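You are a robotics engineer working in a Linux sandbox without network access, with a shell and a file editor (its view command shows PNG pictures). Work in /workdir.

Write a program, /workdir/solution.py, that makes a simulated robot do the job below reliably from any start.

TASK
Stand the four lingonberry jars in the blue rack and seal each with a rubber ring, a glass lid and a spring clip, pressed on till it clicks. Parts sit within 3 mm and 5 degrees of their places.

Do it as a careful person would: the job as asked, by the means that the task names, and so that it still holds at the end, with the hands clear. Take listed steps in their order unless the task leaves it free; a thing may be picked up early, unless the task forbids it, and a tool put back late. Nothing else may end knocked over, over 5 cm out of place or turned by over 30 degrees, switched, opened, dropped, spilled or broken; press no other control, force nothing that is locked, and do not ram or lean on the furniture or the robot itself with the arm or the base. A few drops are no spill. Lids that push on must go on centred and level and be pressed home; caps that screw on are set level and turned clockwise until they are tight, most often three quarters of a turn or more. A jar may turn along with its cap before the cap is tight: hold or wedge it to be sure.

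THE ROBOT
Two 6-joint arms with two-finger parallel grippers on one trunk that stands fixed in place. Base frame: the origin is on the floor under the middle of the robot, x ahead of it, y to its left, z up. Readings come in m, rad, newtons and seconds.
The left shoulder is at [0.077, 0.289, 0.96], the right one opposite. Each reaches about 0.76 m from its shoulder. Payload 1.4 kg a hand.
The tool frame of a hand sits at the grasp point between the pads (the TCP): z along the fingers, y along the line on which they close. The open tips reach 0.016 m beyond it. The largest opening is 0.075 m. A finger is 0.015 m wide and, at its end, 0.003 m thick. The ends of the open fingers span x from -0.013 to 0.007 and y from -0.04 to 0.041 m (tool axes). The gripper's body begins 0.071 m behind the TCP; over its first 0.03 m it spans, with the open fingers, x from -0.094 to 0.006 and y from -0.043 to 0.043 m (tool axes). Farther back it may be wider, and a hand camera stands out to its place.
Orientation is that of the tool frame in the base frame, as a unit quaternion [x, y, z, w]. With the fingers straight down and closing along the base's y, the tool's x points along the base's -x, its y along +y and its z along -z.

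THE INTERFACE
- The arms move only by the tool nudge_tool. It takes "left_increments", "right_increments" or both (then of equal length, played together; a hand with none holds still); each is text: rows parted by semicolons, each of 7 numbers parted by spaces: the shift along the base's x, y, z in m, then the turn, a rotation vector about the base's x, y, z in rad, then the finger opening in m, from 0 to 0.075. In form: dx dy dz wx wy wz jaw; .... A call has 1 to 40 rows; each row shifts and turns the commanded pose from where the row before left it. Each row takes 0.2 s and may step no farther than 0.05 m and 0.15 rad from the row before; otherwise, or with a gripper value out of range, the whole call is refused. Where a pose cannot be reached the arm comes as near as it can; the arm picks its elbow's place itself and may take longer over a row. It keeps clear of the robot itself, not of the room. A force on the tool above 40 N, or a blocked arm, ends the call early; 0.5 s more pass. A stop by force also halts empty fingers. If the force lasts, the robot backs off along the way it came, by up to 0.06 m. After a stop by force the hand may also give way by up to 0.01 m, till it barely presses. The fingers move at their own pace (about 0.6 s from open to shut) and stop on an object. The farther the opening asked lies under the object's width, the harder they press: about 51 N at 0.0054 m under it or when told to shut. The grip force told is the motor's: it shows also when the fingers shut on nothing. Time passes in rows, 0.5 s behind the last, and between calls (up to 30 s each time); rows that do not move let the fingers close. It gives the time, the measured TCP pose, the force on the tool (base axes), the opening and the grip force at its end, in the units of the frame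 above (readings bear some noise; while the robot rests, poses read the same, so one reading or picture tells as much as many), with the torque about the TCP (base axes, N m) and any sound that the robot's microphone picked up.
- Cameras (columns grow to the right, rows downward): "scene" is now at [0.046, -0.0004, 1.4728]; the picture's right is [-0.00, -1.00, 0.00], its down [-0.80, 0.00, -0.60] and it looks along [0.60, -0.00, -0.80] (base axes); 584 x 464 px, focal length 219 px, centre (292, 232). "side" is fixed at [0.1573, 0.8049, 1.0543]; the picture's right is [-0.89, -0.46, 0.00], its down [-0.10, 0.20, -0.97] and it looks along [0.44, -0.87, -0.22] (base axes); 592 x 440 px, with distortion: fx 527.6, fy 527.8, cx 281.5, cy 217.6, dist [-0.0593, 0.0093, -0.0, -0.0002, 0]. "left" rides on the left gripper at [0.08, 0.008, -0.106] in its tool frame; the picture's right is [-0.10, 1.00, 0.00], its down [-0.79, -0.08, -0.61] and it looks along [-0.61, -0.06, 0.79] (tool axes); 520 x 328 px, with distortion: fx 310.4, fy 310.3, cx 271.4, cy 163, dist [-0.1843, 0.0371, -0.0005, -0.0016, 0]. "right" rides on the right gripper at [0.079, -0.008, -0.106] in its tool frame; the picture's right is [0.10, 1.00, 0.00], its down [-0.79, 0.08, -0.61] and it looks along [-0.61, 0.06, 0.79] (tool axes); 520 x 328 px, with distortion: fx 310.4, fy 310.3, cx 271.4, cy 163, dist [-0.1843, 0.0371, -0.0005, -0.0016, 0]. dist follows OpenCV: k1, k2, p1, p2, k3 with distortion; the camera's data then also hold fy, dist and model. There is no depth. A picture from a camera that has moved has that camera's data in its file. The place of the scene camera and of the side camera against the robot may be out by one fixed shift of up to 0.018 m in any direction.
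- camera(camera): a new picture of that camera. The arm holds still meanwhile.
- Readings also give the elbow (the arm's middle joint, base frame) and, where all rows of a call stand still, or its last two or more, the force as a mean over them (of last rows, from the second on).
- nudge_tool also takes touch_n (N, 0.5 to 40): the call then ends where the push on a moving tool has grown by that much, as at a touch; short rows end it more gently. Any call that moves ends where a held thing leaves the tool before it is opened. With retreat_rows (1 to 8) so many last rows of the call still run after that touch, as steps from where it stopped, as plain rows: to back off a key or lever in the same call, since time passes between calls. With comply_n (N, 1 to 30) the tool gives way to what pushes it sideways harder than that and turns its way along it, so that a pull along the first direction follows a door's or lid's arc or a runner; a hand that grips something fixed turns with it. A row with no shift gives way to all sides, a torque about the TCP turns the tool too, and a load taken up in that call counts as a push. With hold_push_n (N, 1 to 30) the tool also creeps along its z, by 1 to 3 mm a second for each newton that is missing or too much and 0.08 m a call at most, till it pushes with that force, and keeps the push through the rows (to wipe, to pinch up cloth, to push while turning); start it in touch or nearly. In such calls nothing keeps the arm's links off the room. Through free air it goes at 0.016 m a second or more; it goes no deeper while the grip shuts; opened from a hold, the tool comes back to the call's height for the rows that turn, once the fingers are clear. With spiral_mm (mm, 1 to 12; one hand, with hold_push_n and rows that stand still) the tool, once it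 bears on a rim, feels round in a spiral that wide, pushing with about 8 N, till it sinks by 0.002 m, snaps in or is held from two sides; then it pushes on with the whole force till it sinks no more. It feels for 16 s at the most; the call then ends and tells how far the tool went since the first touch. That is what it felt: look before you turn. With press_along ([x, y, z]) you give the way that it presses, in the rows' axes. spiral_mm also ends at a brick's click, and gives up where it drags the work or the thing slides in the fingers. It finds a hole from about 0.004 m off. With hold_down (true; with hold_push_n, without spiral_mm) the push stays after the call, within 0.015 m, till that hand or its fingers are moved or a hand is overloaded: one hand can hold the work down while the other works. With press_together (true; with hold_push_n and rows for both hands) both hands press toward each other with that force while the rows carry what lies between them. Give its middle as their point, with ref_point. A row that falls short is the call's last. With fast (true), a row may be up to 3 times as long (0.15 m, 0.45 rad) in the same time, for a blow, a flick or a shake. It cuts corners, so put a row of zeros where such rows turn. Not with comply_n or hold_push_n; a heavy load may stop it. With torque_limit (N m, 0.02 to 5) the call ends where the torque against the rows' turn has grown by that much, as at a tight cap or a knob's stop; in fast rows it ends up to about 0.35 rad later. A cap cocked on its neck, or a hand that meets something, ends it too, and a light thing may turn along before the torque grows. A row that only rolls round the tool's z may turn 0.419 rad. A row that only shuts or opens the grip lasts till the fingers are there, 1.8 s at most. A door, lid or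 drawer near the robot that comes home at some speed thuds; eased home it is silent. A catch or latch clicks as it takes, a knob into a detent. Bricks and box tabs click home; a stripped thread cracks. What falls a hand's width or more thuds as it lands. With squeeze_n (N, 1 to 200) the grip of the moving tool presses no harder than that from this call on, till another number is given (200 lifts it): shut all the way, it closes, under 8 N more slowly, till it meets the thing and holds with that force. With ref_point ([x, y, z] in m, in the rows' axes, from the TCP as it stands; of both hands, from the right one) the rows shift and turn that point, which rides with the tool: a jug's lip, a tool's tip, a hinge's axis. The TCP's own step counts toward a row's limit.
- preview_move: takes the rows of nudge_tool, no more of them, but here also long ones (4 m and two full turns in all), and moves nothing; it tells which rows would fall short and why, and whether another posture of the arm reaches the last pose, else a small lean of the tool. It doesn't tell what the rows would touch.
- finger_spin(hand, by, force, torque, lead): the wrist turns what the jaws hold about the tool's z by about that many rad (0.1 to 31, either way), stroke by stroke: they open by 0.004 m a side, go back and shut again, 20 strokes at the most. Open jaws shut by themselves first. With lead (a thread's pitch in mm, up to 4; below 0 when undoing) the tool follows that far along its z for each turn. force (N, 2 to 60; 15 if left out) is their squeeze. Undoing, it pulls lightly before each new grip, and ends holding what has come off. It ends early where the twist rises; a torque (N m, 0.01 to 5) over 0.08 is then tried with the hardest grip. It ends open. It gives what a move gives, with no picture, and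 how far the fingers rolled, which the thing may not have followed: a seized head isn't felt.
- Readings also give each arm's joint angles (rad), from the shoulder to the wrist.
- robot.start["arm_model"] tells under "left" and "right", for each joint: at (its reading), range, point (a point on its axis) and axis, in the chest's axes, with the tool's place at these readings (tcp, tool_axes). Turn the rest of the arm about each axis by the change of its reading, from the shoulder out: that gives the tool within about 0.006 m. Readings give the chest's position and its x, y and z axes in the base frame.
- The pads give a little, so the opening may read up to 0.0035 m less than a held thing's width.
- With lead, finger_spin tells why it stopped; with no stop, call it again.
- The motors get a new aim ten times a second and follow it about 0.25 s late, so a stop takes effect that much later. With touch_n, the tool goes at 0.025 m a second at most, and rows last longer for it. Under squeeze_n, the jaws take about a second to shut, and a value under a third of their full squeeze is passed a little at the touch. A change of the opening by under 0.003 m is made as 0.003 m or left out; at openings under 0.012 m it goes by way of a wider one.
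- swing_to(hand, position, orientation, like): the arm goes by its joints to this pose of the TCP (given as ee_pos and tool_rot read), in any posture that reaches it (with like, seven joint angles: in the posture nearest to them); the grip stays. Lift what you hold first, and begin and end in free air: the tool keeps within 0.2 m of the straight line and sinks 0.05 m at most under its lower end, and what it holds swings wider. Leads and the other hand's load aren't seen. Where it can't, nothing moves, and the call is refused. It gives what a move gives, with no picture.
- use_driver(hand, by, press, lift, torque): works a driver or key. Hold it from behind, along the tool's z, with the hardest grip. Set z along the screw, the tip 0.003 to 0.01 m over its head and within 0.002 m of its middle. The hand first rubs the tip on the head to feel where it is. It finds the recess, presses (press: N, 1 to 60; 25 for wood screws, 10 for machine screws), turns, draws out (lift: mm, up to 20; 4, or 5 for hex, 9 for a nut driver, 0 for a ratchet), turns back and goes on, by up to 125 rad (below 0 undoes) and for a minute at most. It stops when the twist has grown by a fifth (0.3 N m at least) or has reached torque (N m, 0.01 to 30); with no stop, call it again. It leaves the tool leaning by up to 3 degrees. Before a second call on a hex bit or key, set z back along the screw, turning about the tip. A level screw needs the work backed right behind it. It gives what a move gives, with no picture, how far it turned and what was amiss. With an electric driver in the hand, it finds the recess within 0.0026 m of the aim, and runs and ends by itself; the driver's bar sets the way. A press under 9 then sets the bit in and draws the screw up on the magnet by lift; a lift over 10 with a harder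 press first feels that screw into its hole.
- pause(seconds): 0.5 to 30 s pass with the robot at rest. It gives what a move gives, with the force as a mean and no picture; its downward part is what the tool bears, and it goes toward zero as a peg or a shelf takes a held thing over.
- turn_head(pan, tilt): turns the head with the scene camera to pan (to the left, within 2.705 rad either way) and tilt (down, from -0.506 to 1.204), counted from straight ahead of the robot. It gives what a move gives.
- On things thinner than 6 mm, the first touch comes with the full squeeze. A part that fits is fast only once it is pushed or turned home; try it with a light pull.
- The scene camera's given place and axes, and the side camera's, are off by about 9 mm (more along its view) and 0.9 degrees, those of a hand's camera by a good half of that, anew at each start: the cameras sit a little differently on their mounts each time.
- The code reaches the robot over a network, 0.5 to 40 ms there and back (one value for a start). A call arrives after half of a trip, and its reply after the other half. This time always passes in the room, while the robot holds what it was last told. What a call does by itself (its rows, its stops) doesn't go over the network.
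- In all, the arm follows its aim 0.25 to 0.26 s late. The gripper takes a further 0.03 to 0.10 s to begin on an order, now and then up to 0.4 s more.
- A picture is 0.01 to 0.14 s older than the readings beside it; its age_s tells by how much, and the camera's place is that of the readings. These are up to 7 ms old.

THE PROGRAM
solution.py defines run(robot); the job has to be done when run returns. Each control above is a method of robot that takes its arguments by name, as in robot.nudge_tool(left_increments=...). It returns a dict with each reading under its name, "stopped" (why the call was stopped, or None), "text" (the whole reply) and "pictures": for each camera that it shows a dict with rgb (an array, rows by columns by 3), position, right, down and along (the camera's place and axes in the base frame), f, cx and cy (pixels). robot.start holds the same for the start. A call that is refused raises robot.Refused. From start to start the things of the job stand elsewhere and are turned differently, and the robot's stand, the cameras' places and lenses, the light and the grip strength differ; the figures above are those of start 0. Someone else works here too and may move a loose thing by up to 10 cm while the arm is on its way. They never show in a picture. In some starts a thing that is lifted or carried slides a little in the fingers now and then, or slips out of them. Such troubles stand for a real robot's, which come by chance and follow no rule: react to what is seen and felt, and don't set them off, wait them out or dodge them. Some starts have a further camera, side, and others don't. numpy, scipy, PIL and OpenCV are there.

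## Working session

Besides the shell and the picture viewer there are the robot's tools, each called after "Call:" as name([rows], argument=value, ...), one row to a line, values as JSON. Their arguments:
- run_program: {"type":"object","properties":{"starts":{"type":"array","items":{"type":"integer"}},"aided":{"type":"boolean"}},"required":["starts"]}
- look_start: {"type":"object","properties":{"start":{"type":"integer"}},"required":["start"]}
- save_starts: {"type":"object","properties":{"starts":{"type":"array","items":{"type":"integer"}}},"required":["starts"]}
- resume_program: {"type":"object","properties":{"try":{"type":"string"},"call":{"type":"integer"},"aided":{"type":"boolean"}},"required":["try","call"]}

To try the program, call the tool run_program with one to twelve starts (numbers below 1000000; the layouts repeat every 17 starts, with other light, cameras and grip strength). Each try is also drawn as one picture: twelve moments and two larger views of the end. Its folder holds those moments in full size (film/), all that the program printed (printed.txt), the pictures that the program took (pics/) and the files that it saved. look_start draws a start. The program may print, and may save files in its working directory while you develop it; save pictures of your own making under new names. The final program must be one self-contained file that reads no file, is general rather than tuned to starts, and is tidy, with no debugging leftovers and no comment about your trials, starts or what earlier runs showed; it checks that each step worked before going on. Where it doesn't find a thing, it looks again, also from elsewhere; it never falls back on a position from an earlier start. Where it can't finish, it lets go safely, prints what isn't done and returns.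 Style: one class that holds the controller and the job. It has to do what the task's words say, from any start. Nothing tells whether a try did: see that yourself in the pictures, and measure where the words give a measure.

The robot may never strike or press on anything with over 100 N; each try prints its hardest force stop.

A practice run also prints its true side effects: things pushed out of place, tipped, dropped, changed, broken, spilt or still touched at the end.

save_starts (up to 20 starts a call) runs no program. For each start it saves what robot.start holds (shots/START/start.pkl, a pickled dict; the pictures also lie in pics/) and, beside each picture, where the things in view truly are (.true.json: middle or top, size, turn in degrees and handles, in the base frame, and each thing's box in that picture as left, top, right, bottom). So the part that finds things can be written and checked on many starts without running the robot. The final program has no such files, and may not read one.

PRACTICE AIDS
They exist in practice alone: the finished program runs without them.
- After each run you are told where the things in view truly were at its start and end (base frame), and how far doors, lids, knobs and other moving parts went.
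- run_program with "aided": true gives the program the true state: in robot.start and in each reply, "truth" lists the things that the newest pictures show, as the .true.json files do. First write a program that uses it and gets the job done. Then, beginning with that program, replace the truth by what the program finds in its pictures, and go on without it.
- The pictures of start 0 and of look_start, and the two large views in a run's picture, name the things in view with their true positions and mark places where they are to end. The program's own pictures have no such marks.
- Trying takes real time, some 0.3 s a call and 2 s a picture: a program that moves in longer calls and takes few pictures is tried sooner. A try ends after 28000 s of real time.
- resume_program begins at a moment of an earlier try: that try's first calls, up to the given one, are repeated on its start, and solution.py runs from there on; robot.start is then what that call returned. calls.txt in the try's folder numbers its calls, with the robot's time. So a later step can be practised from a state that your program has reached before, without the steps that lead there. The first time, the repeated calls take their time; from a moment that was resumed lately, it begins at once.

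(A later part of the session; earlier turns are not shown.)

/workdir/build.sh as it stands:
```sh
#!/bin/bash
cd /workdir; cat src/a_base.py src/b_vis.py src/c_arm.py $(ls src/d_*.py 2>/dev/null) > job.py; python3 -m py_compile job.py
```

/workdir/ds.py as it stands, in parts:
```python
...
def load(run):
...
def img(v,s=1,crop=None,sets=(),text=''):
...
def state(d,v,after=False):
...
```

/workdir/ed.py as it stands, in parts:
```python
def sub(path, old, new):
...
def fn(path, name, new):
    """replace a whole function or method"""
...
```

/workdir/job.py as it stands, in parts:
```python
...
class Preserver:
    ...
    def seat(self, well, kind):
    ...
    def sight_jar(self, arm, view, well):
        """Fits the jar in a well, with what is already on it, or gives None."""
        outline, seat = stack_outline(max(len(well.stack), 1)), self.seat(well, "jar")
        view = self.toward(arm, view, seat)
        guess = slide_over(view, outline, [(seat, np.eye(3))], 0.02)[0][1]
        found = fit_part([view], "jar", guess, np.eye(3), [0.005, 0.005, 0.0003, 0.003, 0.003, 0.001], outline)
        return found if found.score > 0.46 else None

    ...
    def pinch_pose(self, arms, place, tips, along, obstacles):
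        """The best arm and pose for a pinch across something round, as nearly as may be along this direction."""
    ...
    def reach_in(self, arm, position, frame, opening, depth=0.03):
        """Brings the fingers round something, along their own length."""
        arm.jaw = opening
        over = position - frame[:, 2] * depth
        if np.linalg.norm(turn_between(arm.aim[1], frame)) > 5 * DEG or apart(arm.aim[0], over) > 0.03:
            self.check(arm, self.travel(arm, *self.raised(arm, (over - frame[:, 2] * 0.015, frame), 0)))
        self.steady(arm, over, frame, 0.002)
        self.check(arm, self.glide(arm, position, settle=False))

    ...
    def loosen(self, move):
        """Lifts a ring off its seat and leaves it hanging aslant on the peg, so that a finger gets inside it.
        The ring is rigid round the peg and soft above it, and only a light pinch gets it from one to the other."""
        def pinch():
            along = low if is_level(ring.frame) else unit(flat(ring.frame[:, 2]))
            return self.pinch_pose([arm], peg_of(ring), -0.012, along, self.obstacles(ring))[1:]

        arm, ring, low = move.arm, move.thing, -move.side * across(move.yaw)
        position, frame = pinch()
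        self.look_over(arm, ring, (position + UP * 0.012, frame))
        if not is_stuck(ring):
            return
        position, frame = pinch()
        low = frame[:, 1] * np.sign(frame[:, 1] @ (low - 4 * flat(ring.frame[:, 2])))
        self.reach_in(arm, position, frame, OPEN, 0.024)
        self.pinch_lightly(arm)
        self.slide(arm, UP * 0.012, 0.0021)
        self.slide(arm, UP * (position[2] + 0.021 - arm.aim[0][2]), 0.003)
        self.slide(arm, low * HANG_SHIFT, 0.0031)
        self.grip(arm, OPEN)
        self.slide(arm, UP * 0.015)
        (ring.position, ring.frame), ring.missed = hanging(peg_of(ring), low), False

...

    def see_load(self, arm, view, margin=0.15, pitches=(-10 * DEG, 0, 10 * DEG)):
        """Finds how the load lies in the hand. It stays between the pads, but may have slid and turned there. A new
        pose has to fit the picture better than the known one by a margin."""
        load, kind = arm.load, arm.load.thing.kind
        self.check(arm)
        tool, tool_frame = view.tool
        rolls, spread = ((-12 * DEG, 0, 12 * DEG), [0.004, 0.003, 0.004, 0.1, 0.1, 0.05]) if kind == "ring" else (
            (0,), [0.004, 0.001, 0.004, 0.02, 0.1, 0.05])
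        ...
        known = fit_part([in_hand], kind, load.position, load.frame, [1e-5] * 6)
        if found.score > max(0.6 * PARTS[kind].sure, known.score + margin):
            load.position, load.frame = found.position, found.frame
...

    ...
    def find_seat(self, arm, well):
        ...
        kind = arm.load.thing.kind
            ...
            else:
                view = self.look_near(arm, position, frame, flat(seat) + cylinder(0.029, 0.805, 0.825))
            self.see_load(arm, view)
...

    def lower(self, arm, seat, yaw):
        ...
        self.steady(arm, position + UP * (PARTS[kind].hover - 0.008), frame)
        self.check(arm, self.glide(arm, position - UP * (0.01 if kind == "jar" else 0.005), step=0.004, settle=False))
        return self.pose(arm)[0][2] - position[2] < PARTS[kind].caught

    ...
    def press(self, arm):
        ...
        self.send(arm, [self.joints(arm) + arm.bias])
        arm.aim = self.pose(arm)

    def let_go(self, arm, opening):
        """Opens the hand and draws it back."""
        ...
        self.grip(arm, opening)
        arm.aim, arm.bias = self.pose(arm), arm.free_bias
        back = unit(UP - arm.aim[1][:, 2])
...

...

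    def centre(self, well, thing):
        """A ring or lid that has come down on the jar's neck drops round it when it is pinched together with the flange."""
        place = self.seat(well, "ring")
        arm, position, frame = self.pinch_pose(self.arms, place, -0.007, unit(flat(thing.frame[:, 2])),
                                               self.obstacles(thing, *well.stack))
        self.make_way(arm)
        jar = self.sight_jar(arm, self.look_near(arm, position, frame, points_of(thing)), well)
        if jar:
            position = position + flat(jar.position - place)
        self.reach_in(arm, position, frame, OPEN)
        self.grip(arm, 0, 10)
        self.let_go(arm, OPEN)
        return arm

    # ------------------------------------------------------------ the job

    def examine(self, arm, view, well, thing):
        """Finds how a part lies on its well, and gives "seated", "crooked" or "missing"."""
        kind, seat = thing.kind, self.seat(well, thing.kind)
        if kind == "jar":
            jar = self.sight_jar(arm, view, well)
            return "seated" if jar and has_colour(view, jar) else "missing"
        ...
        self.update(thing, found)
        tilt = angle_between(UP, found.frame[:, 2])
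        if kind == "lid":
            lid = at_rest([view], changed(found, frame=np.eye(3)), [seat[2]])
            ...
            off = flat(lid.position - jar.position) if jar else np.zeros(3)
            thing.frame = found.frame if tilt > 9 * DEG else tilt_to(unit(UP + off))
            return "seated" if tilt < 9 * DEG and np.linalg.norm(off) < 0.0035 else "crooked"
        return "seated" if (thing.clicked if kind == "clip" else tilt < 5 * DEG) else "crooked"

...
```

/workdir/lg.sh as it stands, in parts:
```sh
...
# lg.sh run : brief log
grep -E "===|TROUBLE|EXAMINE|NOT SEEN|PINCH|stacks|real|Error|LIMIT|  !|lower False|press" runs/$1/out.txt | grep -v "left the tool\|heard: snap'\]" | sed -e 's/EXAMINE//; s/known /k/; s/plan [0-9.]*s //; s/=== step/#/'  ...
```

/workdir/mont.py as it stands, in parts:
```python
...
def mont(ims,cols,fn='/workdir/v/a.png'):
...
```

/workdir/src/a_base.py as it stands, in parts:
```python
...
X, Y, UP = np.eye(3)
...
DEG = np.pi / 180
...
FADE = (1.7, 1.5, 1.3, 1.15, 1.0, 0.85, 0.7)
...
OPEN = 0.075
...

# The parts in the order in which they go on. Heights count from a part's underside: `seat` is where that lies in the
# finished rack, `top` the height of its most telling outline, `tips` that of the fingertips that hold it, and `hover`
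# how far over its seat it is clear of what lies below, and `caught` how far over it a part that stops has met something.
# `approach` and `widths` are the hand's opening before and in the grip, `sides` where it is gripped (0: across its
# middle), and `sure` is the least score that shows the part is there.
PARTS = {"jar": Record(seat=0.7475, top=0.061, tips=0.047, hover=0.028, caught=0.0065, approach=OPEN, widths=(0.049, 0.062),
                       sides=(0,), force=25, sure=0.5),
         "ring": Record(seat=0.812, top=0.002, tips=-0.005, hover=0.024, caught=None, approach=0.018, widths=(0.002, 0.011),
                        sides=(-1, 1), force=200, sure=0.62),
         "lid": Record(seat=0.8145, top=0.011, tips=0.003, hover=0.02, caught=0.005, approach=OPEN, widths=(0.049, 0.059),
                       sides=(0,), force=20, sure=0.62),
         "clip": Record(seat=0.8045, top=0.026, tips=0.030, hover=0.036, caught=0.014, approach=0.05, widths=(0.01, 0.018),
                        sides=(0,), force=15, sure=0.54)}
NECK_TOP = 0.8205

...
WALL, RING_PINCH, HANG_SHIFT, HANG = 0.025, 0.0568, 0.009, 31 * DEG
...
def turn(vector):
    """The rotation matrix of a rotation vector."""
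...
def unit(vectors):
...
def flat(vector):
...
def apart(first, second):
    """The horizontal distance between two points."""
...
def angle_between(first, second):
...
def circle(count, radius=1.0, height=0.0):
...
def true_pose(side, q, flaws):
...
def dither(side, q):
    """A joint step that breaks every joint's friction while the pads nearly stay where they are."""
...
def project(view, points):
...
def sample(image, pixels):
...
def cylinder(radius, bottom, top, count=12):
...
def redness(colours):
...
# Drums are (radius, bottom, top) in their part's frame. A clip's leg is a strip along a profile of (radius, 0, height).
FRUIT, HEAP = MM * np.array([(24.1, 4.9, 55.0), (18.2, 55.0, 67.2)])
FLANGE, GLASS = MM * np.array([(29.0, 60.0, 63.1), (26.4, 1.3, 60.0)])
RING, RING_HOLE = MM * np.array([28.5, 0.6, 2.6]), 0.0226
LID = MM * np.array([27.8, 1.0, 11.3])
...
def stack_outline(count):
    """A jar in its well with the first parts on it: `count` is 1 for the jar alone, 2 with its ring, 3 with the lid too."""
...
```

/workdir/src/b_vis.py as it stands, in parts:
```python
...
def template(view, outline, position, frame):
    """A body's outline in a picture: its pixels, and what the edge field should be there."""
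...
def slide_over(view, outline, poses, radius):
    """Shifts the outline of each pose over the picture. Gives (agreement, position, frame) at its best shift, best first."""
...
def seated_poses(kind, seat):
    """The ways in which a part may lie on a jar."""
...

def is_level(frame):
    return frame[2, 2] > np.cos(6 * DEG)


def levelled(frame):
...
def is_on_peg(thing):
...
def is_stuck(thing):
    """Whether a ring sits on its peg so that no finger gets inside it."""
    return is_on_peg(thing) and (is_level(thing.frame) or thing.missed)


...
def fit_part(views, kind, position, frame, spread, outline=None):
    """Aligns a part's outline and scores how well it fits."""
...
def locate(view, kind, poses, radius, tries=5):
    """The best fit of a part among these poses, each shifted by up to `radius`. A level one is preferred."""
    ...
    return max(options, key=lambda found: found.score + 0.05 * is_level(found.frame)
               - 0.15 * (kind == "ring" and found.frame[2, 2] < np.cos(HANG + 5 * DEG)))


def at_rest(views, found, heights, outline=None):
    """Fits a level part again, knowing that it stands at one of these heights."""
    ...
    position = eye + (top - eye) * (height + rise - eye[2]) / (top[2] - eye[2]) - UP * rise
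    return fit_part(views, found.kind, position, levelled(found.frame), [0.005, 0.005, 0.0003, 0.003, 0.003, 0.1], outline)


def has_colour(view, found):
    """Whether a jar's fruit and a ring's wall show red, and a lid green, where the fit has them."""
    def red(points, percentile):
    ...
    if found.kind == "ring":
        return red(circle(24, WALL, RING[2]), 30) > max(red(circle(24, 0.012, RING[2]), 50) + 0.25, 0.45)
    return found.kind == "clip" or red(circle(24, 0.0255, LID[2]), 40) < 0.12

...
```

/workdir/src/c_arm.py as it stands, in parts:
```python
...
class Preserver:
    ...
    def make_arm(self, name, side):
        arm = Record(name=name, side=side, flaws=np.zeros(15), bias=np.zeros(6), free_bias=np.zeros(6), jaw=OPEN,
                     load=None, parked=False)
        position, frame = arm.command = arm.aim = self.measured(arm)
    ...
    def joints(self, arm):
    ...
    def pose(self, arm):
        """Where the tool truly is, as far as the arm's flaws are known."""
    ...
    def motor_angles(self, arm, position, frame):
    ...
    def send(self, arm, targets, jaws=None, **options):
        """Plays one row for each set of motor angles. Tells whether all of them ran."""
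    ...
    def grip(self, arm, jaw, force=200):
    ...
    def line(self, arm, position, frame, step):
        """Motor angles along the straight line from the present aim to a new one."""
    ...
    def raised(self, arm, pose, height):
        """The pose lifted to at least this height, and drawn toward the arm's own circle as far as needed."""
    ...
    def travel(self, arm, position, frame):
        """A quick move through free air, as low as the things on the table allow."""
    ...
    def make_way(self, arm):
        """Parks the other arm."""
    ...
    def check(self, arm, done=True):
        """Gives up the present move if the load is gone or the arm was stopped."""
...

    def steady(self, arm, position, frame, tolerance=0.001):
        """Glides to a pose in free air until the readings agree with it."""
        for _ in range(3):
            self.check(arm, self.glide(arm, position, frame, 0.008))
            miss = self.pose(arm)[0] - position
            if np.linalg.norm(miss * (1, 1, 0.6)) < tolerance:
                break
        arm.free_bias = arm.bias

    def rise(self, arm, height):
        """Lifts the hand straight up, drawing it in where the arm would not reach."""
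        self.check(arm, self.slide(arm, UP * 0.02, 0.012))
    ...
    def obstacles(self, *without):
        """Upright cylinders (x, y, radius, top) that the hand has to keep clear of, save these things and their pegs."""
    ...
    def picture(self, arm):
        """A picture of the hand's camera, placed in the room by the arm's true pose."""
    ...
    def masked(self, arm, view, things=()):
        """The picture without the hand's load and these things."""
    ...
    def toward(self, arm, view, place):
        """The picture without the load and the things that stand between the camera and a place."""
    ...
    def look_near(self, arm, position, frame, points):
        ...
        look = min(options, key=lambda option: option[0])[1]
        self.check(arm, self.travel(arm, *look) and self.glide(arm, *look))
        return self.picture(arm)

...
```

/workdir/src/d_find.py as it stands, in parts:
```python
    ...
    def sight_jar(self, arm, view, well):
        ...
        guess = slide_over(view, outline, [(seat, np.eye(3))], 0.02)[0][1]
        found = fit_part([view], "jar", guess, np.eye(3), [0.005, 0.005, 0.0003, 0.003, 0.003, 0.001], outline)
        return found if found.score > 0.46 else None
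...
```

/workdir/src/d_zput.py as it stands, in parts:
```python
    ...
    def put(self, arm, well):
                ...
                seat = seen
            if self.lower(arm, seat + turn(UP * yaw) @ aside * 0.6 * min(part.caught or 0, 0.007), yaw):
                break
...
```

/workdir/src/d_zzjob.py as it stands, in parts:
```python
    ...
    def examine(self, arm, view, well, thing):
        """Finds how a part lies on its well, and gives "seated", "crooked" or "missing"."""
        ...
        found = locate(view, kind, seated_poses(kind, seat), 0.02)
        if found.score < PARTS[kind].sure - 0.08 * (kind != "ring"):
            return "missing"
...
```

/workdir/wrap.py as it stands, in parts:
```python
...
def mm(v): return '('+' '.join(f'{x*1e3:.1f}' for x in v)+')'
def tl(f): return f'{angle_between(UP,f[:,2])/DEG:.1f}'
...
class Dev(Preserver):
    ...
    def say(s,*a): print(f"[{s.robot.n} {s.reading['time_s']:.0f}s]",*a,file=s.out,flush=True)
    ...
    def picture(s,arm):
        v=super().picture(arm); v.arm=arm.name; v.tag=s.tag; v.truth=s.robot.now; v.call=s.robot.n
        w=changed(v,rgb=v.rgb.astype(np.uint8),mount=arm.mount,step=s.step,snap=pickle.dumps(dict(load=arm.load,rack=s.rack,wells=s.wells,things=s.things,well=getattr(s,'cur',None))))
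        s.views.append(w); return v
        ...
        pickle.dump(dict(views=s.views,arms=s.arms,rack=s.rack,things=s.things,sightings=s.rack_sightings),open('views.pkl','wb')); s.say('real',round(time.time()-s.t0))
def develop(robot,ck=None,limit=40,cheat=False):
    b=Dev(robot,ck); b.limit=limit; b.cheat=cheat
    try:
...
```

```bash
cd /workdir && for r in 044_start3 044_start6; do grep -E "step|in err|PINCH| pinch " runs/$r/out.txt | sed 's/.*step \([0-9]*\) \([a-z]*\) .*plan [0-9.]*s \([a-z]*\).*/\n#\1 \2 \3/; s/^\[[0-9]* [0-9]*s\] //; s/in err//; s/pinch 0.05[0-9]* /p/' | tr '\n' ' ' | sed 's/#/\n#/g'; done; echo; ls runs/044_start3 runs/044_start3/film | head -30; sed -n '215,221p' runs/044_start3/calls.txt | cut -c1-200
```

```text
 
#1 jar right   (0.6 -1.8 2.0)  
#2 jar right   (1.1 -1.8 1.5)  
#3 jar left   (0.4 -0.5 1.7)  
#4 jar left   (0.4 1.7 2.8)  
#5 ring left   (1.0 -0.5 4.3)  p0.9   (-1.4 0.3 4.6)  PINCH   (3.2 -3.8 5.1)  PINCH   (4.0 -2.2 10.3)  PINCH   (-0.3 2.6 1.6)  PINCH   (-0.0 0.8 0.9)  
#6 ring left   (-2.3 -0.5 1.9)  p3.9   (-0.7 1.4 3.4)  PINCH   (-1.2 -1.8 4.0)  
#7 ring left   (2.4 -1.3 1.1)  p3.7   (1.2 0.8 0.8)  PINCH   (-0.1 -0.1 3.4)  
#8 ring right   (0.3 -0.2 2.4)  p2.1   (-1.4 -0.1 0.7)  p4.5  
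#9 ring right   (2.3 -0.4 3.4)  p1.0   (0.7 1.4 4.5)  
#10 ring   
#11 ring   
#12 ring   
#13 lid right   (-1.0 -1.2 1.8)  
#14 lid right   (-1.5 -0.8 0.0)  
#15 lid left   (3.7 -0.3 4.5)  
#16 clip left   (1.8 -1.1 1.5)  press heard: snap steps 6 before (-2.4 2.2 4.3) moved (-2.0 0.6 -1.6)  
#17 clip left   (0.1 -0.6 0.3)  press heard: snap steps 7 before (-0.5 -0.4 6.4) moved (-2.3 -1.5 -1.7)  
#18 clip right   (1.3 -1.3 1.1)  press heard: snap steps 5 before (0.5 -0.2 5.9) moved (0.1 -0.8 -1.7)  
#1 jar right   (1.2 -1.6 2.2)  
#2 jar right   (-1.4 0.7 -0.2)  
#3 jar left   (-0.2 -0.2 2.2)  
#4 jar left   (0.6 -0.1 1.7)  
#5 ring left   (2.8 -0.9 3.9)  p3.1   (-0.2 -0.5 1.5)  
#6 ring right   (1.0 0.2 0.4)  p2.5   (1.3 -0.9 1.5)  
#7 ring right   (0.5 1.4 0.2)  p1.1   (-0.6 0.6 2.6)  PINCH   (-0.3 -0.0 3.3)  
#8 ring right   (-0.2 -0.0 4.6)  p2.8   (3.6 -0.3 6.4)  p2.5   (0.1 0.4 4.2)  
#9 lid right   (-2.0 0.4 6.7)  PINCH   (0.2 0.6 -1.8)  
#10 lid right   (0.8 -0.0 4.6)  
#11 lid left   (-2.4 -0.4 2.0)  
#12 lid left   (-0.9 -0.2 7.7)  
#13 lid left  
#14 lid left   (-0.8 0.4 0.6)  
#15 clip left   (1.1 -0.2 1.5)  press heard: snap steps 6 before (-0.2 0.9 6.8) moved (-0.8 -0.8 -2.5)  
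#16 clip right   (-0.0 -0.5 4.6)  press heard: snap steps 5 before (-1.4 -0.9 6.4) moved (-2.5 -0.3 -2.0)  
#17 clip right   (-1.2 -0.2 2.1)  press heard: snap steps 3 before (2.6 -0.2 10.7) moved (-3.6 -1.6 -7.7)  
#18 clip right   (-1.5 -0.7 0.2)  press heard: snap steps 7 before (-0.2 0.8 4.2) moved (-1.8 -0.6 -1.6) 
runs/044_start3:
calls.txt
ck
film
film.png
out.txt
pics
printed.txt
solution.py
views.pkl

runs/044_start3/film:
00_0s.png
01_44s.png
02_96s.png
03_139s.png
04_223s.png
05_347s.png
06_537s.png
07_703s.png
08_868s.png
09_1017s.png
10_1251s.png
11_1471s.png
215 350.1 s nudge_tool
216 352.4 s nudge_tool
217 355.0 s nudge_tool
218 356.9 s nudge_tool
219 357.9 s nudge_tool
220 359.0 s nudge_tool
221 360.4 s nudge_tool
```

```bash
cd /workdir && python3 - <<'EOF'
import sys; sys.path.insert(0,'/workdir')
from ds import *
d=load('044_start3'); out=[]
for v in d['views']:
    if v.call in (214,226,237,250):
        b,arm,well=state(d,v); p,f=v.tool; js=b.seat(well,'jar')
        print(v.call,v.arm,p.round(3),'z',f[:,2].round(2),'y',f[:,1].round(2),'q',v.joints.round(2),'seat',js.round(4))
        o=stack_outline(1); w=b.toward(arm,v,js); g=slide_over(w,o,[(js,np.eye(3))],.02)[0][1]
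        for zs in (.0003,.01):
            F=fit_part([w],'jar',g,np.eye(3),[.005,.005,zs,.003,.003,.001],o); print('   ',mm(F.position-js),round(F.score,2))
        px,_=template(w,o,F.position,F.frame); out.append(img(v,1.2,None,[(px,(255,255,0))],f'{v.call}'))
print([ (a.name,a.flaws.round(3)) for a in d['arms']], d['rack'].position)
for a,q,o,rel in d['sightings']:
    a=[x for x in d['arms'] if x.name==a.name][0]; p,f=true_pose(a.side,q,a.flaws); print(a.name,q.round(2),mm(p+f@a.mount[0]+f@a.mount[1]@o-d['rack'].position))
mont(out,2)
EOF
```

```text
214 left [ 0.445 -0.001  0.885] z [ 0. -0. -1.] y [ 0.92 -0.38  0.  ] q [ 0.78  1.04  0.63  1.39  1.57 -1.21] seat [0.4462 0.0026 0.7475]
    (5.3 -3.5 0.3) 0.55
    (5.7 -2.7 2.4) 0.58
226 left [0.438 0.013 0.878] z [-0.03 -0.05 -1.  ] y [ 0.99  0.13 -0.03] q [ 0.72  1.04  0.64  1.37  1.52 -0.75] seat [0.4462 0.0026 0.7475]
    (6.6 -4.9 1.1) 0.69
    (6.4 -3.8 3.6) 0.72
237 left [0.441 0.005 0.883] z [-0.02  0.01 -1.  ] y [ 0.93 -0.38 -0.02] q [ 0.78  1.02  0.66  1.4   1.57 -1.21] seat [0.4462 0.0026 0.7475]
    (3.7 -4.4 0.7) 0.65
    (4.2 -3.4 3.3) 0.69
250 left [0.442 0.002 0.894] z [ 0.08  0.03 -1.  ] y [-0.39  0.92  0.  ] q [0.64 1.   0.65 1.37 1.65 1.01] seat [0.4462 0.0026 0.7475]
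    (7.1 -8.5 0.8) 0.77
    (6.5 -8.5 2.4) 0.78
[('left', array([-0.032,  0.007,  0.016,  0.045, -0.004,  0.   ,  0.   , -0.002,  0.024,  0.004, -0.004,  0.   ,  0.003, -0.002,  0.003])), ('right', array([ 0.027, -0.009,  0.004, -0.032, -0.001, -0.022,  0.   ,  0.007,  0.012,  0.015, -0.004,  0.   , -0.003,  0.002,  0.001]))] [0.3922 0.0461 0.746 ]
left [0.64 0.54 1.29 1.31 1.56 0.  ] (0.7 1.8 -0.8)
left [0.63 0.73 1.08 1.34 1.52 0.73] (0.2 -0.9 0.3)
left [ 0.58  0.42  1.62  0.93  1.45 -0.85] (2.2 3.6 -0.1)
left [ 0.68 -0.12  2.28  0.48  1.57 -0.01] (0.6 1.8 0.2)
right [ 0.8   0.74  0.95  1.44  1.56 -0.01] (0.2 1.7 0.1)
right [ 0.72  0.78  1.02  1.31  1.52 -0.83] (2.9 -0.6 -0.3)
right [0.85 0.67 1.26 1.14 1.7  0.85] (0.6 5.5 1.2)
right [ 0.75  0.14  2.03  0.57  1.56 -0.02] (1.7 2.0 -1.2)
```

View /workdir/v/a.png

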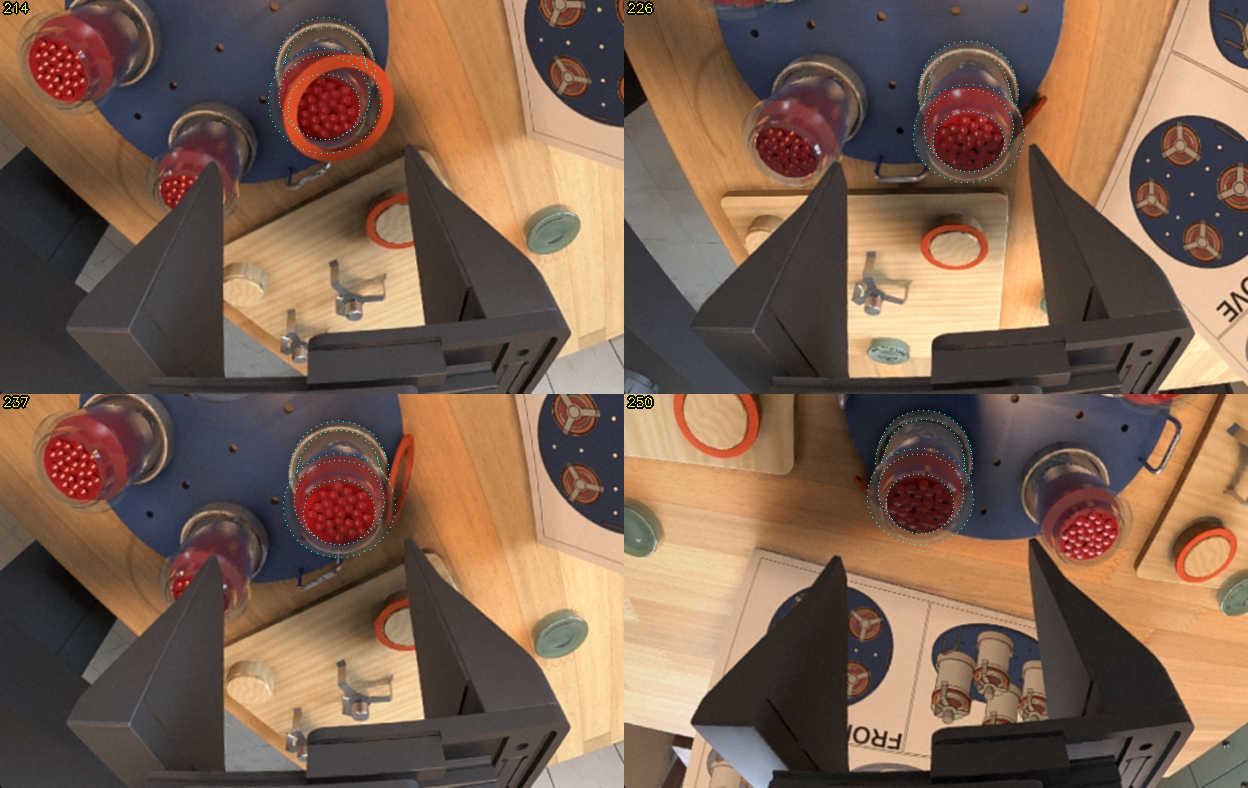

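```bash
cd /workdir && python3 - <<'EOF'
from ed import *
sub('a_base.py','MM * np.array([28.5, 0.6, 2.6]), 0.0226','MM * np.array([28.85, 0.6, 2.6]), 0.0225')
sub('a_base.py','(24.1, 4.9, 55.0), (18.2, 55.0, 67.2)','(24.4, 4.9, 54.2), (18.2, 54.2, 67.2)')
sub('a_base.py','top=0.011, tips=0.003,','top=0.011, tips=-0.001,')
fn('b_vis.py','is_level','''
def tilt_of(frame):
    return angle_between(UP, frame[:, 2])


def is_level(frame):
    return tilt_of(frame) < 6 * DEG
''')
sub('b_vis.py','found.frame[2, 2] < np.cos(HANG + 5 * DEG)','tilt_of(found.frame) > HANG + 5 * DEG')
sub('b_vis.py','return is_on_peg(thing) and (is_level(thing.frame) or thing.missed)','return is_on_peg(thing) and (tilt_of(thing.frame) < HANG - 10 * DEG or thing.missed)')
sub('b_vis.py','''    return fit_part(views, found.kind, position, levelled(found.frame), [0.005, 0.005, 0.0003, 0.003, 0.003, 0.1], outline)''',
'''    return fit_part(views, found.kind, position, levelled(found.frame), [0.005, 0.005, 0.0003, 0.003, 0.003, 0.1])''')
sub('b_vis.py','def at_rest(views, found, heights, outline=None):','def at_rest(views, found, heights):')
sub('d_take.py','along = low if is_level(ring.frame) else unit(flat(ring.frame[:, 2]))','along = low if tilt_of(ring.frame) < HANG - 10 * DEG else unit(flat(ring.frame[:, 2]))')
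sub('d_take.py','(low - 4 * flat(ring.frame[:, 2]))','(low - 3 * flat(ring.frame[:, 2]))')
fn('c_arm.py','glide','''
    def glide(self, arm, position, frame=None, step=0.005, fade=FADE):
        """A precise straight move. A small dither keeps the joints from sticking, and fades out at the end."""
        path = self.line(arm, position, arm.aim[1] if frame is None else frame, step)
        shake, sizes = dither(arm.side, path[-1]), (1.15,) * len(path) + fade + (0,)
        path += path[-1:] * (len(sizes) - len(path))
        return self.send(arm, [q + arm.bias + shake * size * (-1) ** i for i, (q, size) in enumerate(zip(path, sizes))])
''')
fn('c_arm.py','steady','''
    def steady(self, arm, position, frame, tolerance=0.001):
        """Glides to a pose in free air until the readings agree with it. What is left between them is made up for in
        later moves."""
        for _ in range(3):
            self.check(arm, self.glide(arm, position, frame, 0.008))
            lag = self.motor_angles(arm, position, frame) - self.joints(arm)
            arm.bias = np.clip(arm.bias + 0.8 * lag, -0.04, 0.04)
            if np.linalg.norm((self.pose(arm)[0] - position) * (1, 1, 0.6)) < tolerance:
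                break
''')
sub('c_arm.py','bias=np.zeros(6), free_bias=np.zeros(6), jaw=OPEN,\n                     load=None, parked=False)','bias=np.zeros(6), jaw=OPEN, load=None, parked=False)')
sub('c_arm.py','self.check(arm, self.travel(arm, *look) and self.glide(arm, *look))\n','self.check(arm, self.travel(arm, *look))\n        self.steady(arm, *look, np.inf)\n')
sub('d_zput.py','arm.aim, arm.bias = self.pose(arm), arm.free_bias','arm.aim = self.pose(arm)')
sub('d_take.py','self.check(arm, self.glide(arm, position, settle=False))','self.check(arm, self.glide(arm, position, fade=FADE[2:]))')
sub('d_zput.py','step=0.004, settle=False))','step=0.004, fade=FADE[-2:]))')
sub('d_zput.py','step=0.004, settle=False)','step=0.004, fade=FADE[-2:])')
sub('d_zput.py','flat(seat) + cylinder(0.029, 0.805, 0.825))','flat(seat) + cylinder(0.029, 0.77, 0.82))')
sub('d_find.py','if found.score > 0.46 else None','if found.score > 0.38 + 5 * apart(found.position, seat) else None')
sub('d_take.py','def see_load(self, arm, view, margin=0.15, pitches','def see_load(self, arm, view, margin=0.05, pitches')
sub('d_take.py','known.score + margin)','known.score + margin * (3 if kind == "ring" else 1))')
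fn('d_zput.py','centre','''
    def centre(self, well, thing):
        """A ring or lid that has come down on the jar's neck drops round it when it is pinched together with the flange.
        The fingers go down clear of both. Gives the arm that did it."""
        place, low = self.seat(well, "ring"), flat(thing.frame[:, 2])
        arm, position, frame = self.pinch_pose(self.arms, place, -0.007, unit(low), self.obstacles(thing, *well.stack))
        self.make_way(arm)
        arm.jaw, over = OPEN, position - frame[:, 2] * 0.045
        self.check(arm, self.travel(arm, *self.raised(arm, (over, frame), 0)))
        self.steady(arm, *arm.aim, 0.002)
        view = self.picture(arm)
        found = locate(view, thing.kind, seated_poses(thing.kind, self.seat(well, thing.kind)), 0.02)
        jar = self.sight_jar(arm, self.masked(arm, view, [found]) if thing.kind == "lid" else view, well)
        middle = jar.position if jar else found.position
        position = position + flat(middle - place)
        self.reach_in(arm, position + flat(found.position - middle) / 2, frame, OPEN, 0.035)
        self.glide(arm, position, fade=FADE[-2:])
        self.grip(arm, 0, 10)
        self.let_go(arm, OPEN)
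        return arm
''')
sub('d_zzjob.py','''        tilt = angle_between(UP, found.frame[:, 2])
''','''        tilt = tilt_of(found.frame)
''')
sub('d_zzjob.py','found.frame if tilt > 9 * DEG else','found.frame if tilt > 13 * DEG else')
sub('d_zzjob.py','if tilt < 9 * DEG and np','if tilt < 13 * DEG and np')
sub('wrap.py',"well=getattr(s,'cur',None))","well=getattr(s,'cur',None),arms=s.arms,pegs=s.pegs)")
EOF
./build.sh; grep -n "settle\|free_bias" job.py; python3 t24.py 043_start2 043_start7 044_start3 044_start6 | tail -3; python3 t23.py 044_start3 2>&1 | grep -E "put +ring|inspect ring" | cut -c1-85 | head -12
```

```text
ring 12 [-2.4  0.2  1. ]±[0.7 0.8 1. ] [-2.2  0.1  0.8]±[0.7 0.8 0.8] [-1.8  0.   0.2]±[0.9 0.7 0.7] [-1.7  0.   0.1]±[0.9 0.7 0.8] [-0.8 -0.  -0.6]±[1.1 0.7 1. ]
lid 11 [ 0.6 -0.2 -0.8]±[1.5 0.8 1.6] [ 0.5 -0.2 -0.7]±[1.4 0.8 1.4] [ 0.4 -0.3 -0.4]±[1.3 0.8 1.1] [ 0.3 -0.3 -0.3]±[1.2 0.8 1.2] [-0.5 -0.2  1. ]±[0.5 0.6 1. ]
clip 6 [-1.  -0.1  0.5]±[1.5 0.4 1.2] [-0.9 -0.2  0.1]±[1.5 0.4 1.1] [-0.7 -0.2 -0.6]±[2.1 0.4 1.7] [-0.6 -0.2 -0.9]±[2.2 0.4 1.8] [-1.1 -0.3 -0.4]±[2.  0.5 1.6]
044_start3 185 put     ring  | (-5.7 -12.6 8.1) t15.8 s0.39 red0.35 blue-0.62 | (7.3 
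044_start3 189 put     ring  | (1.1 -5.3 1.3) t17.5 s0.45 red0.40 blue-0.60 | (9.8 2.
044_start3 192 put     ring  | (6.7 -5.2 -6.6) t13.5 s0.57 red0.19 blue-0.11 | (7.0 -
044_start3 195 put     ring  | (-4.5 -2.1 0.2) t12.1 s0.41 red0.36 blue-0.64 | (-6.5 
044_start3 199 put     ring  | (17.0 -5.6 -17.6) t1.3 s0.42 red0.47 blue-0.61 | (7.5 
044_start3 211 inspect ring  | (8.9 -7.9 5.5) t16.1 s0.89 red0.90 blue-1.39 | (1.2 -6
044_start3 223 inspect ring  | (12.2 3.8 -4.0) t23.8 s0.62 red0.23 blue-0.40 | (13.5 
044_start3 234 inspect ring  | (6.1 10.9 7.1) t33.3 s0.61 red0.21 blue-0.37 | (8.0 2.
044_start3 247 inspect ring  | (5.5 -9.5 -9.9) t15.7 s0.65 red0.22 blue-0.35 | (6.9 -
044_start3 259 inspect ring  | (3.4 -7.4 -4.7) t13.1 s0.50 red0.29 blue-0.35 | (4.3 -
044_start3 262 inspect ring  | (2.7 -4.0 -18.3) t4.8 s0.47 red0.38 blue-0.33 | (-6.5 
044_start3 265 inspect ring  | (1.7 1.7 -3.3) t6.6 s0.45 red0.32 blue-0.28 | (-2.1 0.
```

```bash
cd /workdir && python3 - <<'EOF'
from ed import *
sub('b_vis.py','''        return red(circle(24, WALL, RING[2]), 30) > max(red(circle(24, 0.012, RING[2]), 50) + 0.25, 0.45)
''','''        wall, hole = red(circle(24, WALL, RING[2]), 30), red(circle(24, 0.012, RING[2]), 50)
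        return wall > 0.5 and (wall > hole + 0.25 or found.position[2] > PARTS["ring"].seat - 0.015)
''')
sub('d_zzjob.py','if found.score < PARTS[kind].sure - 0.08 * (kind != "ring"):','if found.score < PARTS[kind].sure - 0.08 or not has_colour(view, found):')
sub('d_find.py','[0.005, 0.005, 0.0003, 0.003, 0.003, 0.001], outline)','[0.005, 0.005, 0.0005, 0.003, 0.003, 0.001], outline)')
EOF
./build.sh; cat > t26.py <<'EOF'
from ds import *
# replay examine on inspect views
for r in sys.argv[1:]:
    d=load(r); o=[]
    for v in d['views']:
        if v.tag!='inspect': continue
        b,arm,well=state(d,v); n=len(well.stack)
        if n>3: continue
        kind=list(PARTS)[n]; th=Record(kind=kind,position=b.seat(well,kind),frame=np.eye(3),score=0,clicked=True,well=None)
        s=b.examine(arm,v,well,th); px=project(v,th.position+circle(24,.0255,.011 if kind=='lid' else .0026)@th.frame.T)
        o.append(f'{v.call}:{kind} {s[:4]} {th.score:.2f} t{tl(th.frame)} r{np.percentile(redness(sample(v.rgb,px)),35):.2f}')
    print(r,' | '.join(o))
EOF
python3 t26.py 043_start2 044_start3 044_start6
```

```text
043_start2 71:jar seat 0.00 t0.0 r0.21 | 136:jar seat 0.00 t0.0 r0.19 | 164:jar seat 0.00 t0.0 r0.09 | 186:jar seat 0.00 t0.0 r0.13 | 228:ring seat 0.90 t0.9 r0.72 | 268:ring croo 0.95 t9.1 r0.70 | 280:ring seat 0.84 t2.1 r0.75 | 316:ring seat 0.92 t0.6 r0.71 | 400:lid seat 0.80 t0.1 r-0.01 | 423:lid seat 0.89 t0.1 r-0.07 | 447:lid seat 0.72 t0.0 r-0.09
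044_start3 73:jar seat 0.00 t0.0 r0.10 | 111:jar seat 0.00 t0.0 r0.14 | 134:jar seat 0.00 t0.0 r0.20 | 158:jar seat 0.00 t0.0 r0.19 | 211:ring croo 0.88 t16.6 r0.91 | 223:ring miss 0.00 t0.0 r0.08 | 234:ring miss 0.00 t0.0 r0.15 | 247:ring miss 0.00 t0.0 r0.11 | 259:ring miss 0.00 t0.0 r0.19 | 262:ring miss 0.00 t0.0 r0.37 | 265:ring miss 0.00 t0.0 r0.22 | 268:ring miss 0.00 t0.0 r0.38 | 271:ring miss 0.00 t0.0 r0.36 | 275:ring miss 0.00 t0.0 r0.32 | 278:ring seat 0.56 t1.5 r0.59 | 281:ring miss 0.00 t0.0 r0.06 | 284:ring miss 0.00 t0.0 r0.06 | 287:ring miss 0.00 t0.0 r0.15 | 291:ring miss 0.00 t0.0 r0.13 | 294:ring miss 0.00 t0.0 r0.28 | 297:ring miss 0.00 t0.0 r0.43 | 300:ring miss 0.00 t0.0 r0.74 | 303:ring miss 0.00 t0.0 r0.38 | 344:ring croo 0.92 t11.2 r0.88 | 355:ring seat 0.92 t1.7 r0.91 | 393:ring croo 0.92 t7.1 r0.81 | 404:ring seat 0.94 t1.0 r0.88 | 505:ring seat 0.89 t0.8 r0.80 | 721:lid seat 0.83 t0.1 r-0.07 | 745:lid seat 0.78 t0.1 r-0.10 | 768:lid seat 0.74 t0.0 r-0.04 | 802:clip seat 0.71 t1.3 r0.03 | 835:clip seat 0.71 t1.1 r0.06 | 869:clip seat 0.64 t0.0 r0.03
044_start6 77:jar seat 0.00 t0.0 r0.19 | 101:jar seat 0.00 t0.0 r0.09 | 130:jar seat 0.00 t0.0 r0.16 | 161:jar seat 0.00 t0.0 r0.14 | 199:ring seat 0.88 t0.3 r0.80 | 241:ring seat 0.91 t0.5 r0.80 | 279:ring croo 0.93 t9.5 r0.81 | 291:ring seat 0.90 t0.3 r0.82 | 347:ring seat 0.85 t1.1 r0.76 | 374:lid seat 0.95 t0.0 r-0.04 | 386:lid seat 0.94 t0.1 r-0.07 | 408:lid seat 0.87 t0.0 r-0.03 | 438:lid seat 0.80 t0.2 r-0.06 | 480:lid seat 0.77 t0.1 r-0.06 | 512:clip seat 0.58 t1.0 r0.08 | 546:clip seat 0.69 t0.6 r0.08 | 575:clip seat 0.69 t0.9 r0.04 | 608:clip seat 0.72 t0.5 r0.10
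```

```bash
cd /workdir && python3 - <<'EOF'
from ed import *
s=open('src/a_base.py').read()
i=s.index('# The parts in the order'); j=s.index('NECK_TOP =')
s=s[:i]+'''# The parts in the order in which they go on. Heights count from a part's underside: `seat` is where that lies in the
# finished rack, `top` the height of its most telling outline, and `tips` that of the fingertips that hold it. At `hover`
# over its seat it is clear of what lies below, and if it stops at `caught` it has met something. `approach` and `widths`
# are the hand's opening before and in the grip, and `sides` is where it is gripped (0: across its middle). `sure` is
# the least score that shows the part somewhere on the table, `shown` the least one that shows it in its place.
PARTS = {"jar": Record(seat=0.7475, top=0.061, tips=0.047, hover=0.028, caught=0.0065, approach=OPEN,
                       widths=(0.049, 0.062), sides=(0,), force=25, sure=0.5, shown=0.38),
         "ring": Record(seat=0.812, top=0.002, tips=-0.005, hover=0.024, caught=0.0, approach=0.018,
                        widths=(0.002, 0.011), sides=(-1, 1), force=200, sure=0.62, shown=0.7),
         "lid": Record(seat=0.8145, top=0.011, tips=-0.001, hover=0.02, caught=0.005, approach=OPEN,
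                       widths=(0.049, 0.059), sides=(0,), force=20, sure=0.62, shown=0.55),
         "clip": Record(seat=0.8045, top=0.026, tips=0.030, hover=0.036, caught=0.014, approach=0.05,
                        widths=(0.01, 0.018), sides=(0,), force=15, sure=0.54, shown=0.46)}
'''+s[j:]
open('src/a_base.py','w').write(s)
sub('d_zzjob.py','PARTS[kind].sure - 0.08 or','PARTS[kind].shown or')
sub('d_find.py','found.score > 0.38 + 5','found.score > PARTS["jar"].shown + 5')
sub('d_zput.py','min(part.caught or 0, 0.007)','min(part.caught, 0.007)')
sub('wrap.py','def develop(robot,ck=None,limit=40,cheat=False):\n    b=Dev(robot,ck)','def develop(robot,ck=None,limit=40,cheat=False,cls=Dev):\n    b=cls(robot,ck)')
EOF
./build.sh; cat > solution.py <<'EOF'
import os; os.environ['OMP_NUM_THREADS']=os.environ['OPENBLAS_NUM_THREADS']='1'
import sys; sys.path.insert(0,'/workdir')
from wrap import *
class E(Dev):
    k=0
    def lower(s,arm,seat,yaw):
        kind=arm.load.thing.kind; off=turn(UP*(yaw+s.k*np.pi/2))@X*({'ring':.0055,'lid':.006}[kind]) if s.k<8 else 0*X; s.k+=1
        s.say(' OFFSET',mm(off)); super().lower(arm,seat+off,yaw); return True
def run(robot): develop(robot,'/workdir/runs/044_start6/ck/161.pkl',limit=12,cls=E)
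EOF
```

```text
(no output)
```

Call:
resume_program(try="044_start6", call=161, aided=true)

```text
start 6: the program ran to its end; ended at 788 s after 304 calls; force stops 0; side effects: none; picture: runs/045_start6/film.png
truly, at the start (base frame, m): preserving rack middle [0.425, -0.11, 0.759], turned 82.0 degrees; lingonberry jar middle [0.602, 0.298, 0.776], turned -112.0 degrees; rubber ring middle [0.504, 0.114, 0.767], turned -84.0 degrees; glass lid middle [0.517, 0.202, 0.756], turned 169.0 degrees; lingonberry jar middle [0.494, -0.5, 0.786], turned -90.0 degrees; rubber ring middle [0.492, -0.3, 0.767], turned -90.0 degrees; glass lid middle [0.407, -0.402, 0.756], turned 53.0 degrees; lingonberry jar middle [0.314, 0.296, 0.786], turned -84.0 degrees; rubber ring middle [0.335, 0.097, 0.767], turned -84.0 degrees; glass lid middle [0.399, 0.304, 0.756], turned -84.0 degrees; lingonberry jar middle [0.28, -0.615, 0.768], turned -6.0 degrees; rubber ring middle [0.322, -0.302, 0.767], turned -90.0 degrees; glass lid middle [0.409, -0.501, 0.756], turned -90.0 degrees; spring clip middle [0.426, 0.106, 0.772], turned -84.0 degrees; spring clip middle [0.596, -0.445, 0.762], turned -85.0 degrees; spring clip middle [0.328, 0.202, 0.772], turned -34.0 degrees
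truly, at the end (base frame, m): preserving rack middle [0.425, -0.11, 0.759], turned 82.0 degrees; lingonberry jar middle [0.369, -0.154, 0.784], turned -167.0 degrees; rubber ring middle [0.384, -0.054, 0.813], turned -134.0 degrees; glass lid middle [0.518, 0.203, 0.756], turned 169.0 degrees; lingonberry jar middle [0.468, -0.166, 0.784], turned -46.0 degrees; rubber ring middle [0.369, -0.154, 0.813], turned -63.0 degrees; glass lid middle [0.483, -0.067, 0.821], turned 100.0 degrees; lingonberry jar middle [0.384, -0.054, 0.784], turned -131.0 degrees; rubber ring middle [0.469, -0.166, 0.813], turned -141.0 degrees; glass lid middle [0.4, 0.304, 0.756], turned -84.0 degrees; lingonberry jar middle [0.482, -0.068, 0.784], turned 127.0 degrees; rubber ring middle [0.482, -0.068, 0.813], turned -102.0 degrees; glass lid middle [0.468, -0.166, 0.821], turned -44.0 degrees; spring clip middle [0.427, 0.106, 0.772], turned -84.0 degrees; spring clip middle [0.596, -0.445, 0.762], turned -85.0 degrees; spring clip middle [0.33, 0.202, 0.772], turned -34.0 degrees
```

```bash
cd /workdir && grep -E "===|TROUBLE|EXAMINE|NOT SEEN|PINCH|OFFSET|in err|lower|  !|Error" runs/045_start6/out.txt | grep -v "left the tool" | sed -e 's/EXAMINE//; s/known /k/; s/plan [0-9.]*s //; s/=== step/#/; s/^\[\([0-9]*\) [0-9]*s\]/\1/' | cut -c1-130
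```

```text
161 # 5 ring k4 left [0.495 0.123 0.766] tilt 2.8 cost 0.0 lean 10 yaw -22 side 1
166  in err (2.2 0.8 2.3)
184  in err (-0.1 -1.9 2.6)
196  OFFSET (3.6 -4.1 0.0)
199  lower True load off seat (-0.6 1.4 13.1)
204   ring crooked tilt 9.7 0.97 (1.0 -1.7 3.8) truth (0.818, 9, '(1.0 -1.0)')
204  PINCH
210  in err (-0.6 -0.8 0.2)
217   ring seated tilt 1.7 0.95 (4.1 1.0 2.7) truth (0.813, 0, '(0.0 0.0)')
217 # 6 ring k3 right [ 0.305 -0.308  0.766] tilt 4.1 cost 0.3 lean 10 yaw -47 side -1
223  in err (-0.9 0.0 -0.4)
243  in err (0.7 0.4 3.1)
253  OFFSET (-2.7 4.8 0.0)
254  lower True load off seat (0.6 0.3 14.2)
259   ring seated tilt 0.7 0.90 (2.5 0.5 -2.0) truth (0.813, 0, '(0.0 0.0)')
259 # 7 ring k2 right [0.331 0.102 0.766] tilt 2.0 cost 0.0 lean 10 yaw 56 side -1
265  in err (-0.2 0.5 1.3)
280  in err (0.6 3.0 5.4)
290  OFFSET (-5.2 -1.7 0.0)
293  lower True load off seat (0.6 -0.4 12.5)
298   ring crooked tilt 12.7 0.97 (-3.7 -2.1 3.3) truth (0.819, 13, '(-5.0 -2.0)')
298  PINCH
305  in err (2.5 -1.2 3.7)
312   ring seated tilt 2.2 0.90 (1.8 2.2 -1.5) truth (0.813, 0, '(1.0 0.0)')
312 # 8 ring k1 right [ 0.478 -0.308  0.766] tilt 0.9 cost 0.0 lean 10 yaw -1 side -1
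317  in err (-2.4 0.6 -0.5)
332  in err (0.2 0.1 2.1)
343  OFFSET (2.4 -5.0 0.0)
346  lower True load off seat (-0.3 0.9 14.0)
351   ring crooked tilt 11.4 0.95 (1.9 -4.1 2.7) truth (0.819, 11, '(2.0 -3.0)')
351  PINCH
356  in err (1.1 0.4 0.6)
363   ring seated tilt 0.3 0.95 (-1.7 -1.3 -1.6) truth (0.813, 0, '(0.0 0.0)')
363 # 9 lid k4 right [ 0.392 -0.409  0.745] tilt 3.6 cost 0.0 lean 10 yaw -33 side 0
369  in err (-1.0 0.3 10.4)
381  OFFSET (5.2 2.9 0.0)
385  lower False load off seat (-0.4 -1.4 5.8)
390   lid crooked tilt 0.4 0.84 (6.9 3.5 4.3) truth (0.825, 9, '(4.0 4.0)')
390  PINCH
396  in err (-1.0 -1.2 1.2)
403   lid seated tilt 0.1 0.88 (2.6 4.1 1.8) truth (0.821, 0, '(1.0 1.0)')
403 # 10 lid k3 right [ 0.397 -0.512  0.738] tilt 3.8 cost 0.3 lean 10 yaw -62 side 0
411  in err (2.3 -0.4 12.1)
412 TROUBLE the lid is not in the hand
414 # 11 lid k3 right [ 0.394 -0.511  0.75 ] tilt 0.2 cost 0.3 lean 10 yaw -77 side 0
417  NOT SEEN [ 0.3941 -0.5106  0.7501] tilt 0.2 score 0.83 ([0.462, -0.483, 0.756], 0)
420  NOT SEEN [ 0.3941 -0.5106  0.7501] tilt 0.2 score 0.83 ([0.462, -0.483, 0.756], 0)
423 TROUBLE the lid is not where it was
425 # 12 lid k3 right [ 0.452 -0.494  0.743] tilt 5.7 cost 0.0 lean 10 yaw -26 side 0
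432  in err (-0.6 -0.4 3.0)
444  OFFSET (-1.9 5.7 0.0)
448  lower False load off seat (2.8 0.1 6.6)
453   lid crooked tilt 0.4 0.85 (2.7 4.7 3.7) truth (0.825, 9, '(3.0 6.0)')
453  PINCH
458  in err (-0.2 0.7 -1.4)
465   lid seated tilt 0.1 0.83 (-1.3 1.4 0.5) truth (0.821, 0, '(0.0 0.0)')
465 # 13 lid k2 left [0.515 0.205 0.741] tilt 2.0 cost 0.5 lean 20 yaw 3 side 0
```

```bash
cd /workdir && sed -n '/step 10 /,/step 12 /p' runs/045_start6/out.txt | cut -c1-140 | head; sed -n '/step 12 /,/step 13 /p' runs/044_start6/out.txt | cut -c1-140; python3 - <<'EOF'
import sys; sys.path.insert(0,'/workdir')
from ds import *
out=[]
for r,a,b in (('045_start6',404,421),('044_start6',439,453)):
    d=load(r)
    for v in d['views']:
        if a<=v.call<=b or a<=v.call+161<=b and False: out.append(img(v,.85,text=f'{v.call} {v.tag}'))
mont(out,3)
EOF
sed -n '405,414p' runs/045_start6/calls.txt
```

```text
[403 679s] === step 10 lid known 3 plan 0.3s right [ 0.397 -0.512  0.738] tilt 3.8 cost 0.3 lean 10 yaw -62 side 0
[406 686s]  seen [ 0.3954 -0.5086  0.7502] tilt 0.2 score 0.85 ([0.411, -0.502, 0.756], 0)
[409 690s]  seen [ 0.3941 -0.5106  0.7501] tilt 0.2 score 0.83 ([0.411, -0.502, 0.756], 0)
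[411 696s]  in err (2.3 -0.4 12.1)
[412 702s] TROUBLE the lid is not in the hand
[414 704s] === step 11 lid known 3 plan 0.3s right [ 0.394 -0.511  0.75 ] tilt 0.2 cost 0.3 lean 10 yaw -77 side 0
[417 709s]  NOT SEEN [ 0.3941 -0.5106  0.7501] tilt 0.2 score 0.83 ([0.462, -0.483, 0.756], 0)
[420 712s]  NOT SEEN [ 0.3941 -0.5106  0.7501] tilt 0.2 score 0.83 ([0.462, -0.483, 0.756], 0)
[423 715s] TROUBLE the lid is not where it was
[425 719s] === step 12 lid known 3 plan 0.3s right [ 0.452 -0.494  0.743] tilt 5.7 cost 0.0 lean 10 yaw -26 side 0
[438 721s] === step 12 lid known 1 plan 0.1s left [0.393 0.308 0.749] tilt 0.5 cost 0.0 lean 10 yaw 1 side 0
[441 727s]  seen [0.3915 0.2999 0.7493] tilt 0.1 score 0.82 ([0.399, 0.304, 0.756], 0)
[443 733s]  in err (-0.9 -0.2 7.7)
[444 738s] TROUBLE the lid is not in the hand
[446 740s] === step 13 lid known 1 plan 0.1s left [0.392 0.3   0.749] tilt 0.1 cost 0.3 lean 10 yaw -45 side 0
405 685.7 s nudge_tool
406 685.7 s camera
407 687.9 s nudge_tool
408 690.2 s nudge_tool
409 690.2 s camera
410 693.5 s nudge_tool
411 696.4 s nudge_tool
412 701.7 s nudge_tool
413 702.8 s nudge_tool
414 703.9 s nudge_tool
```

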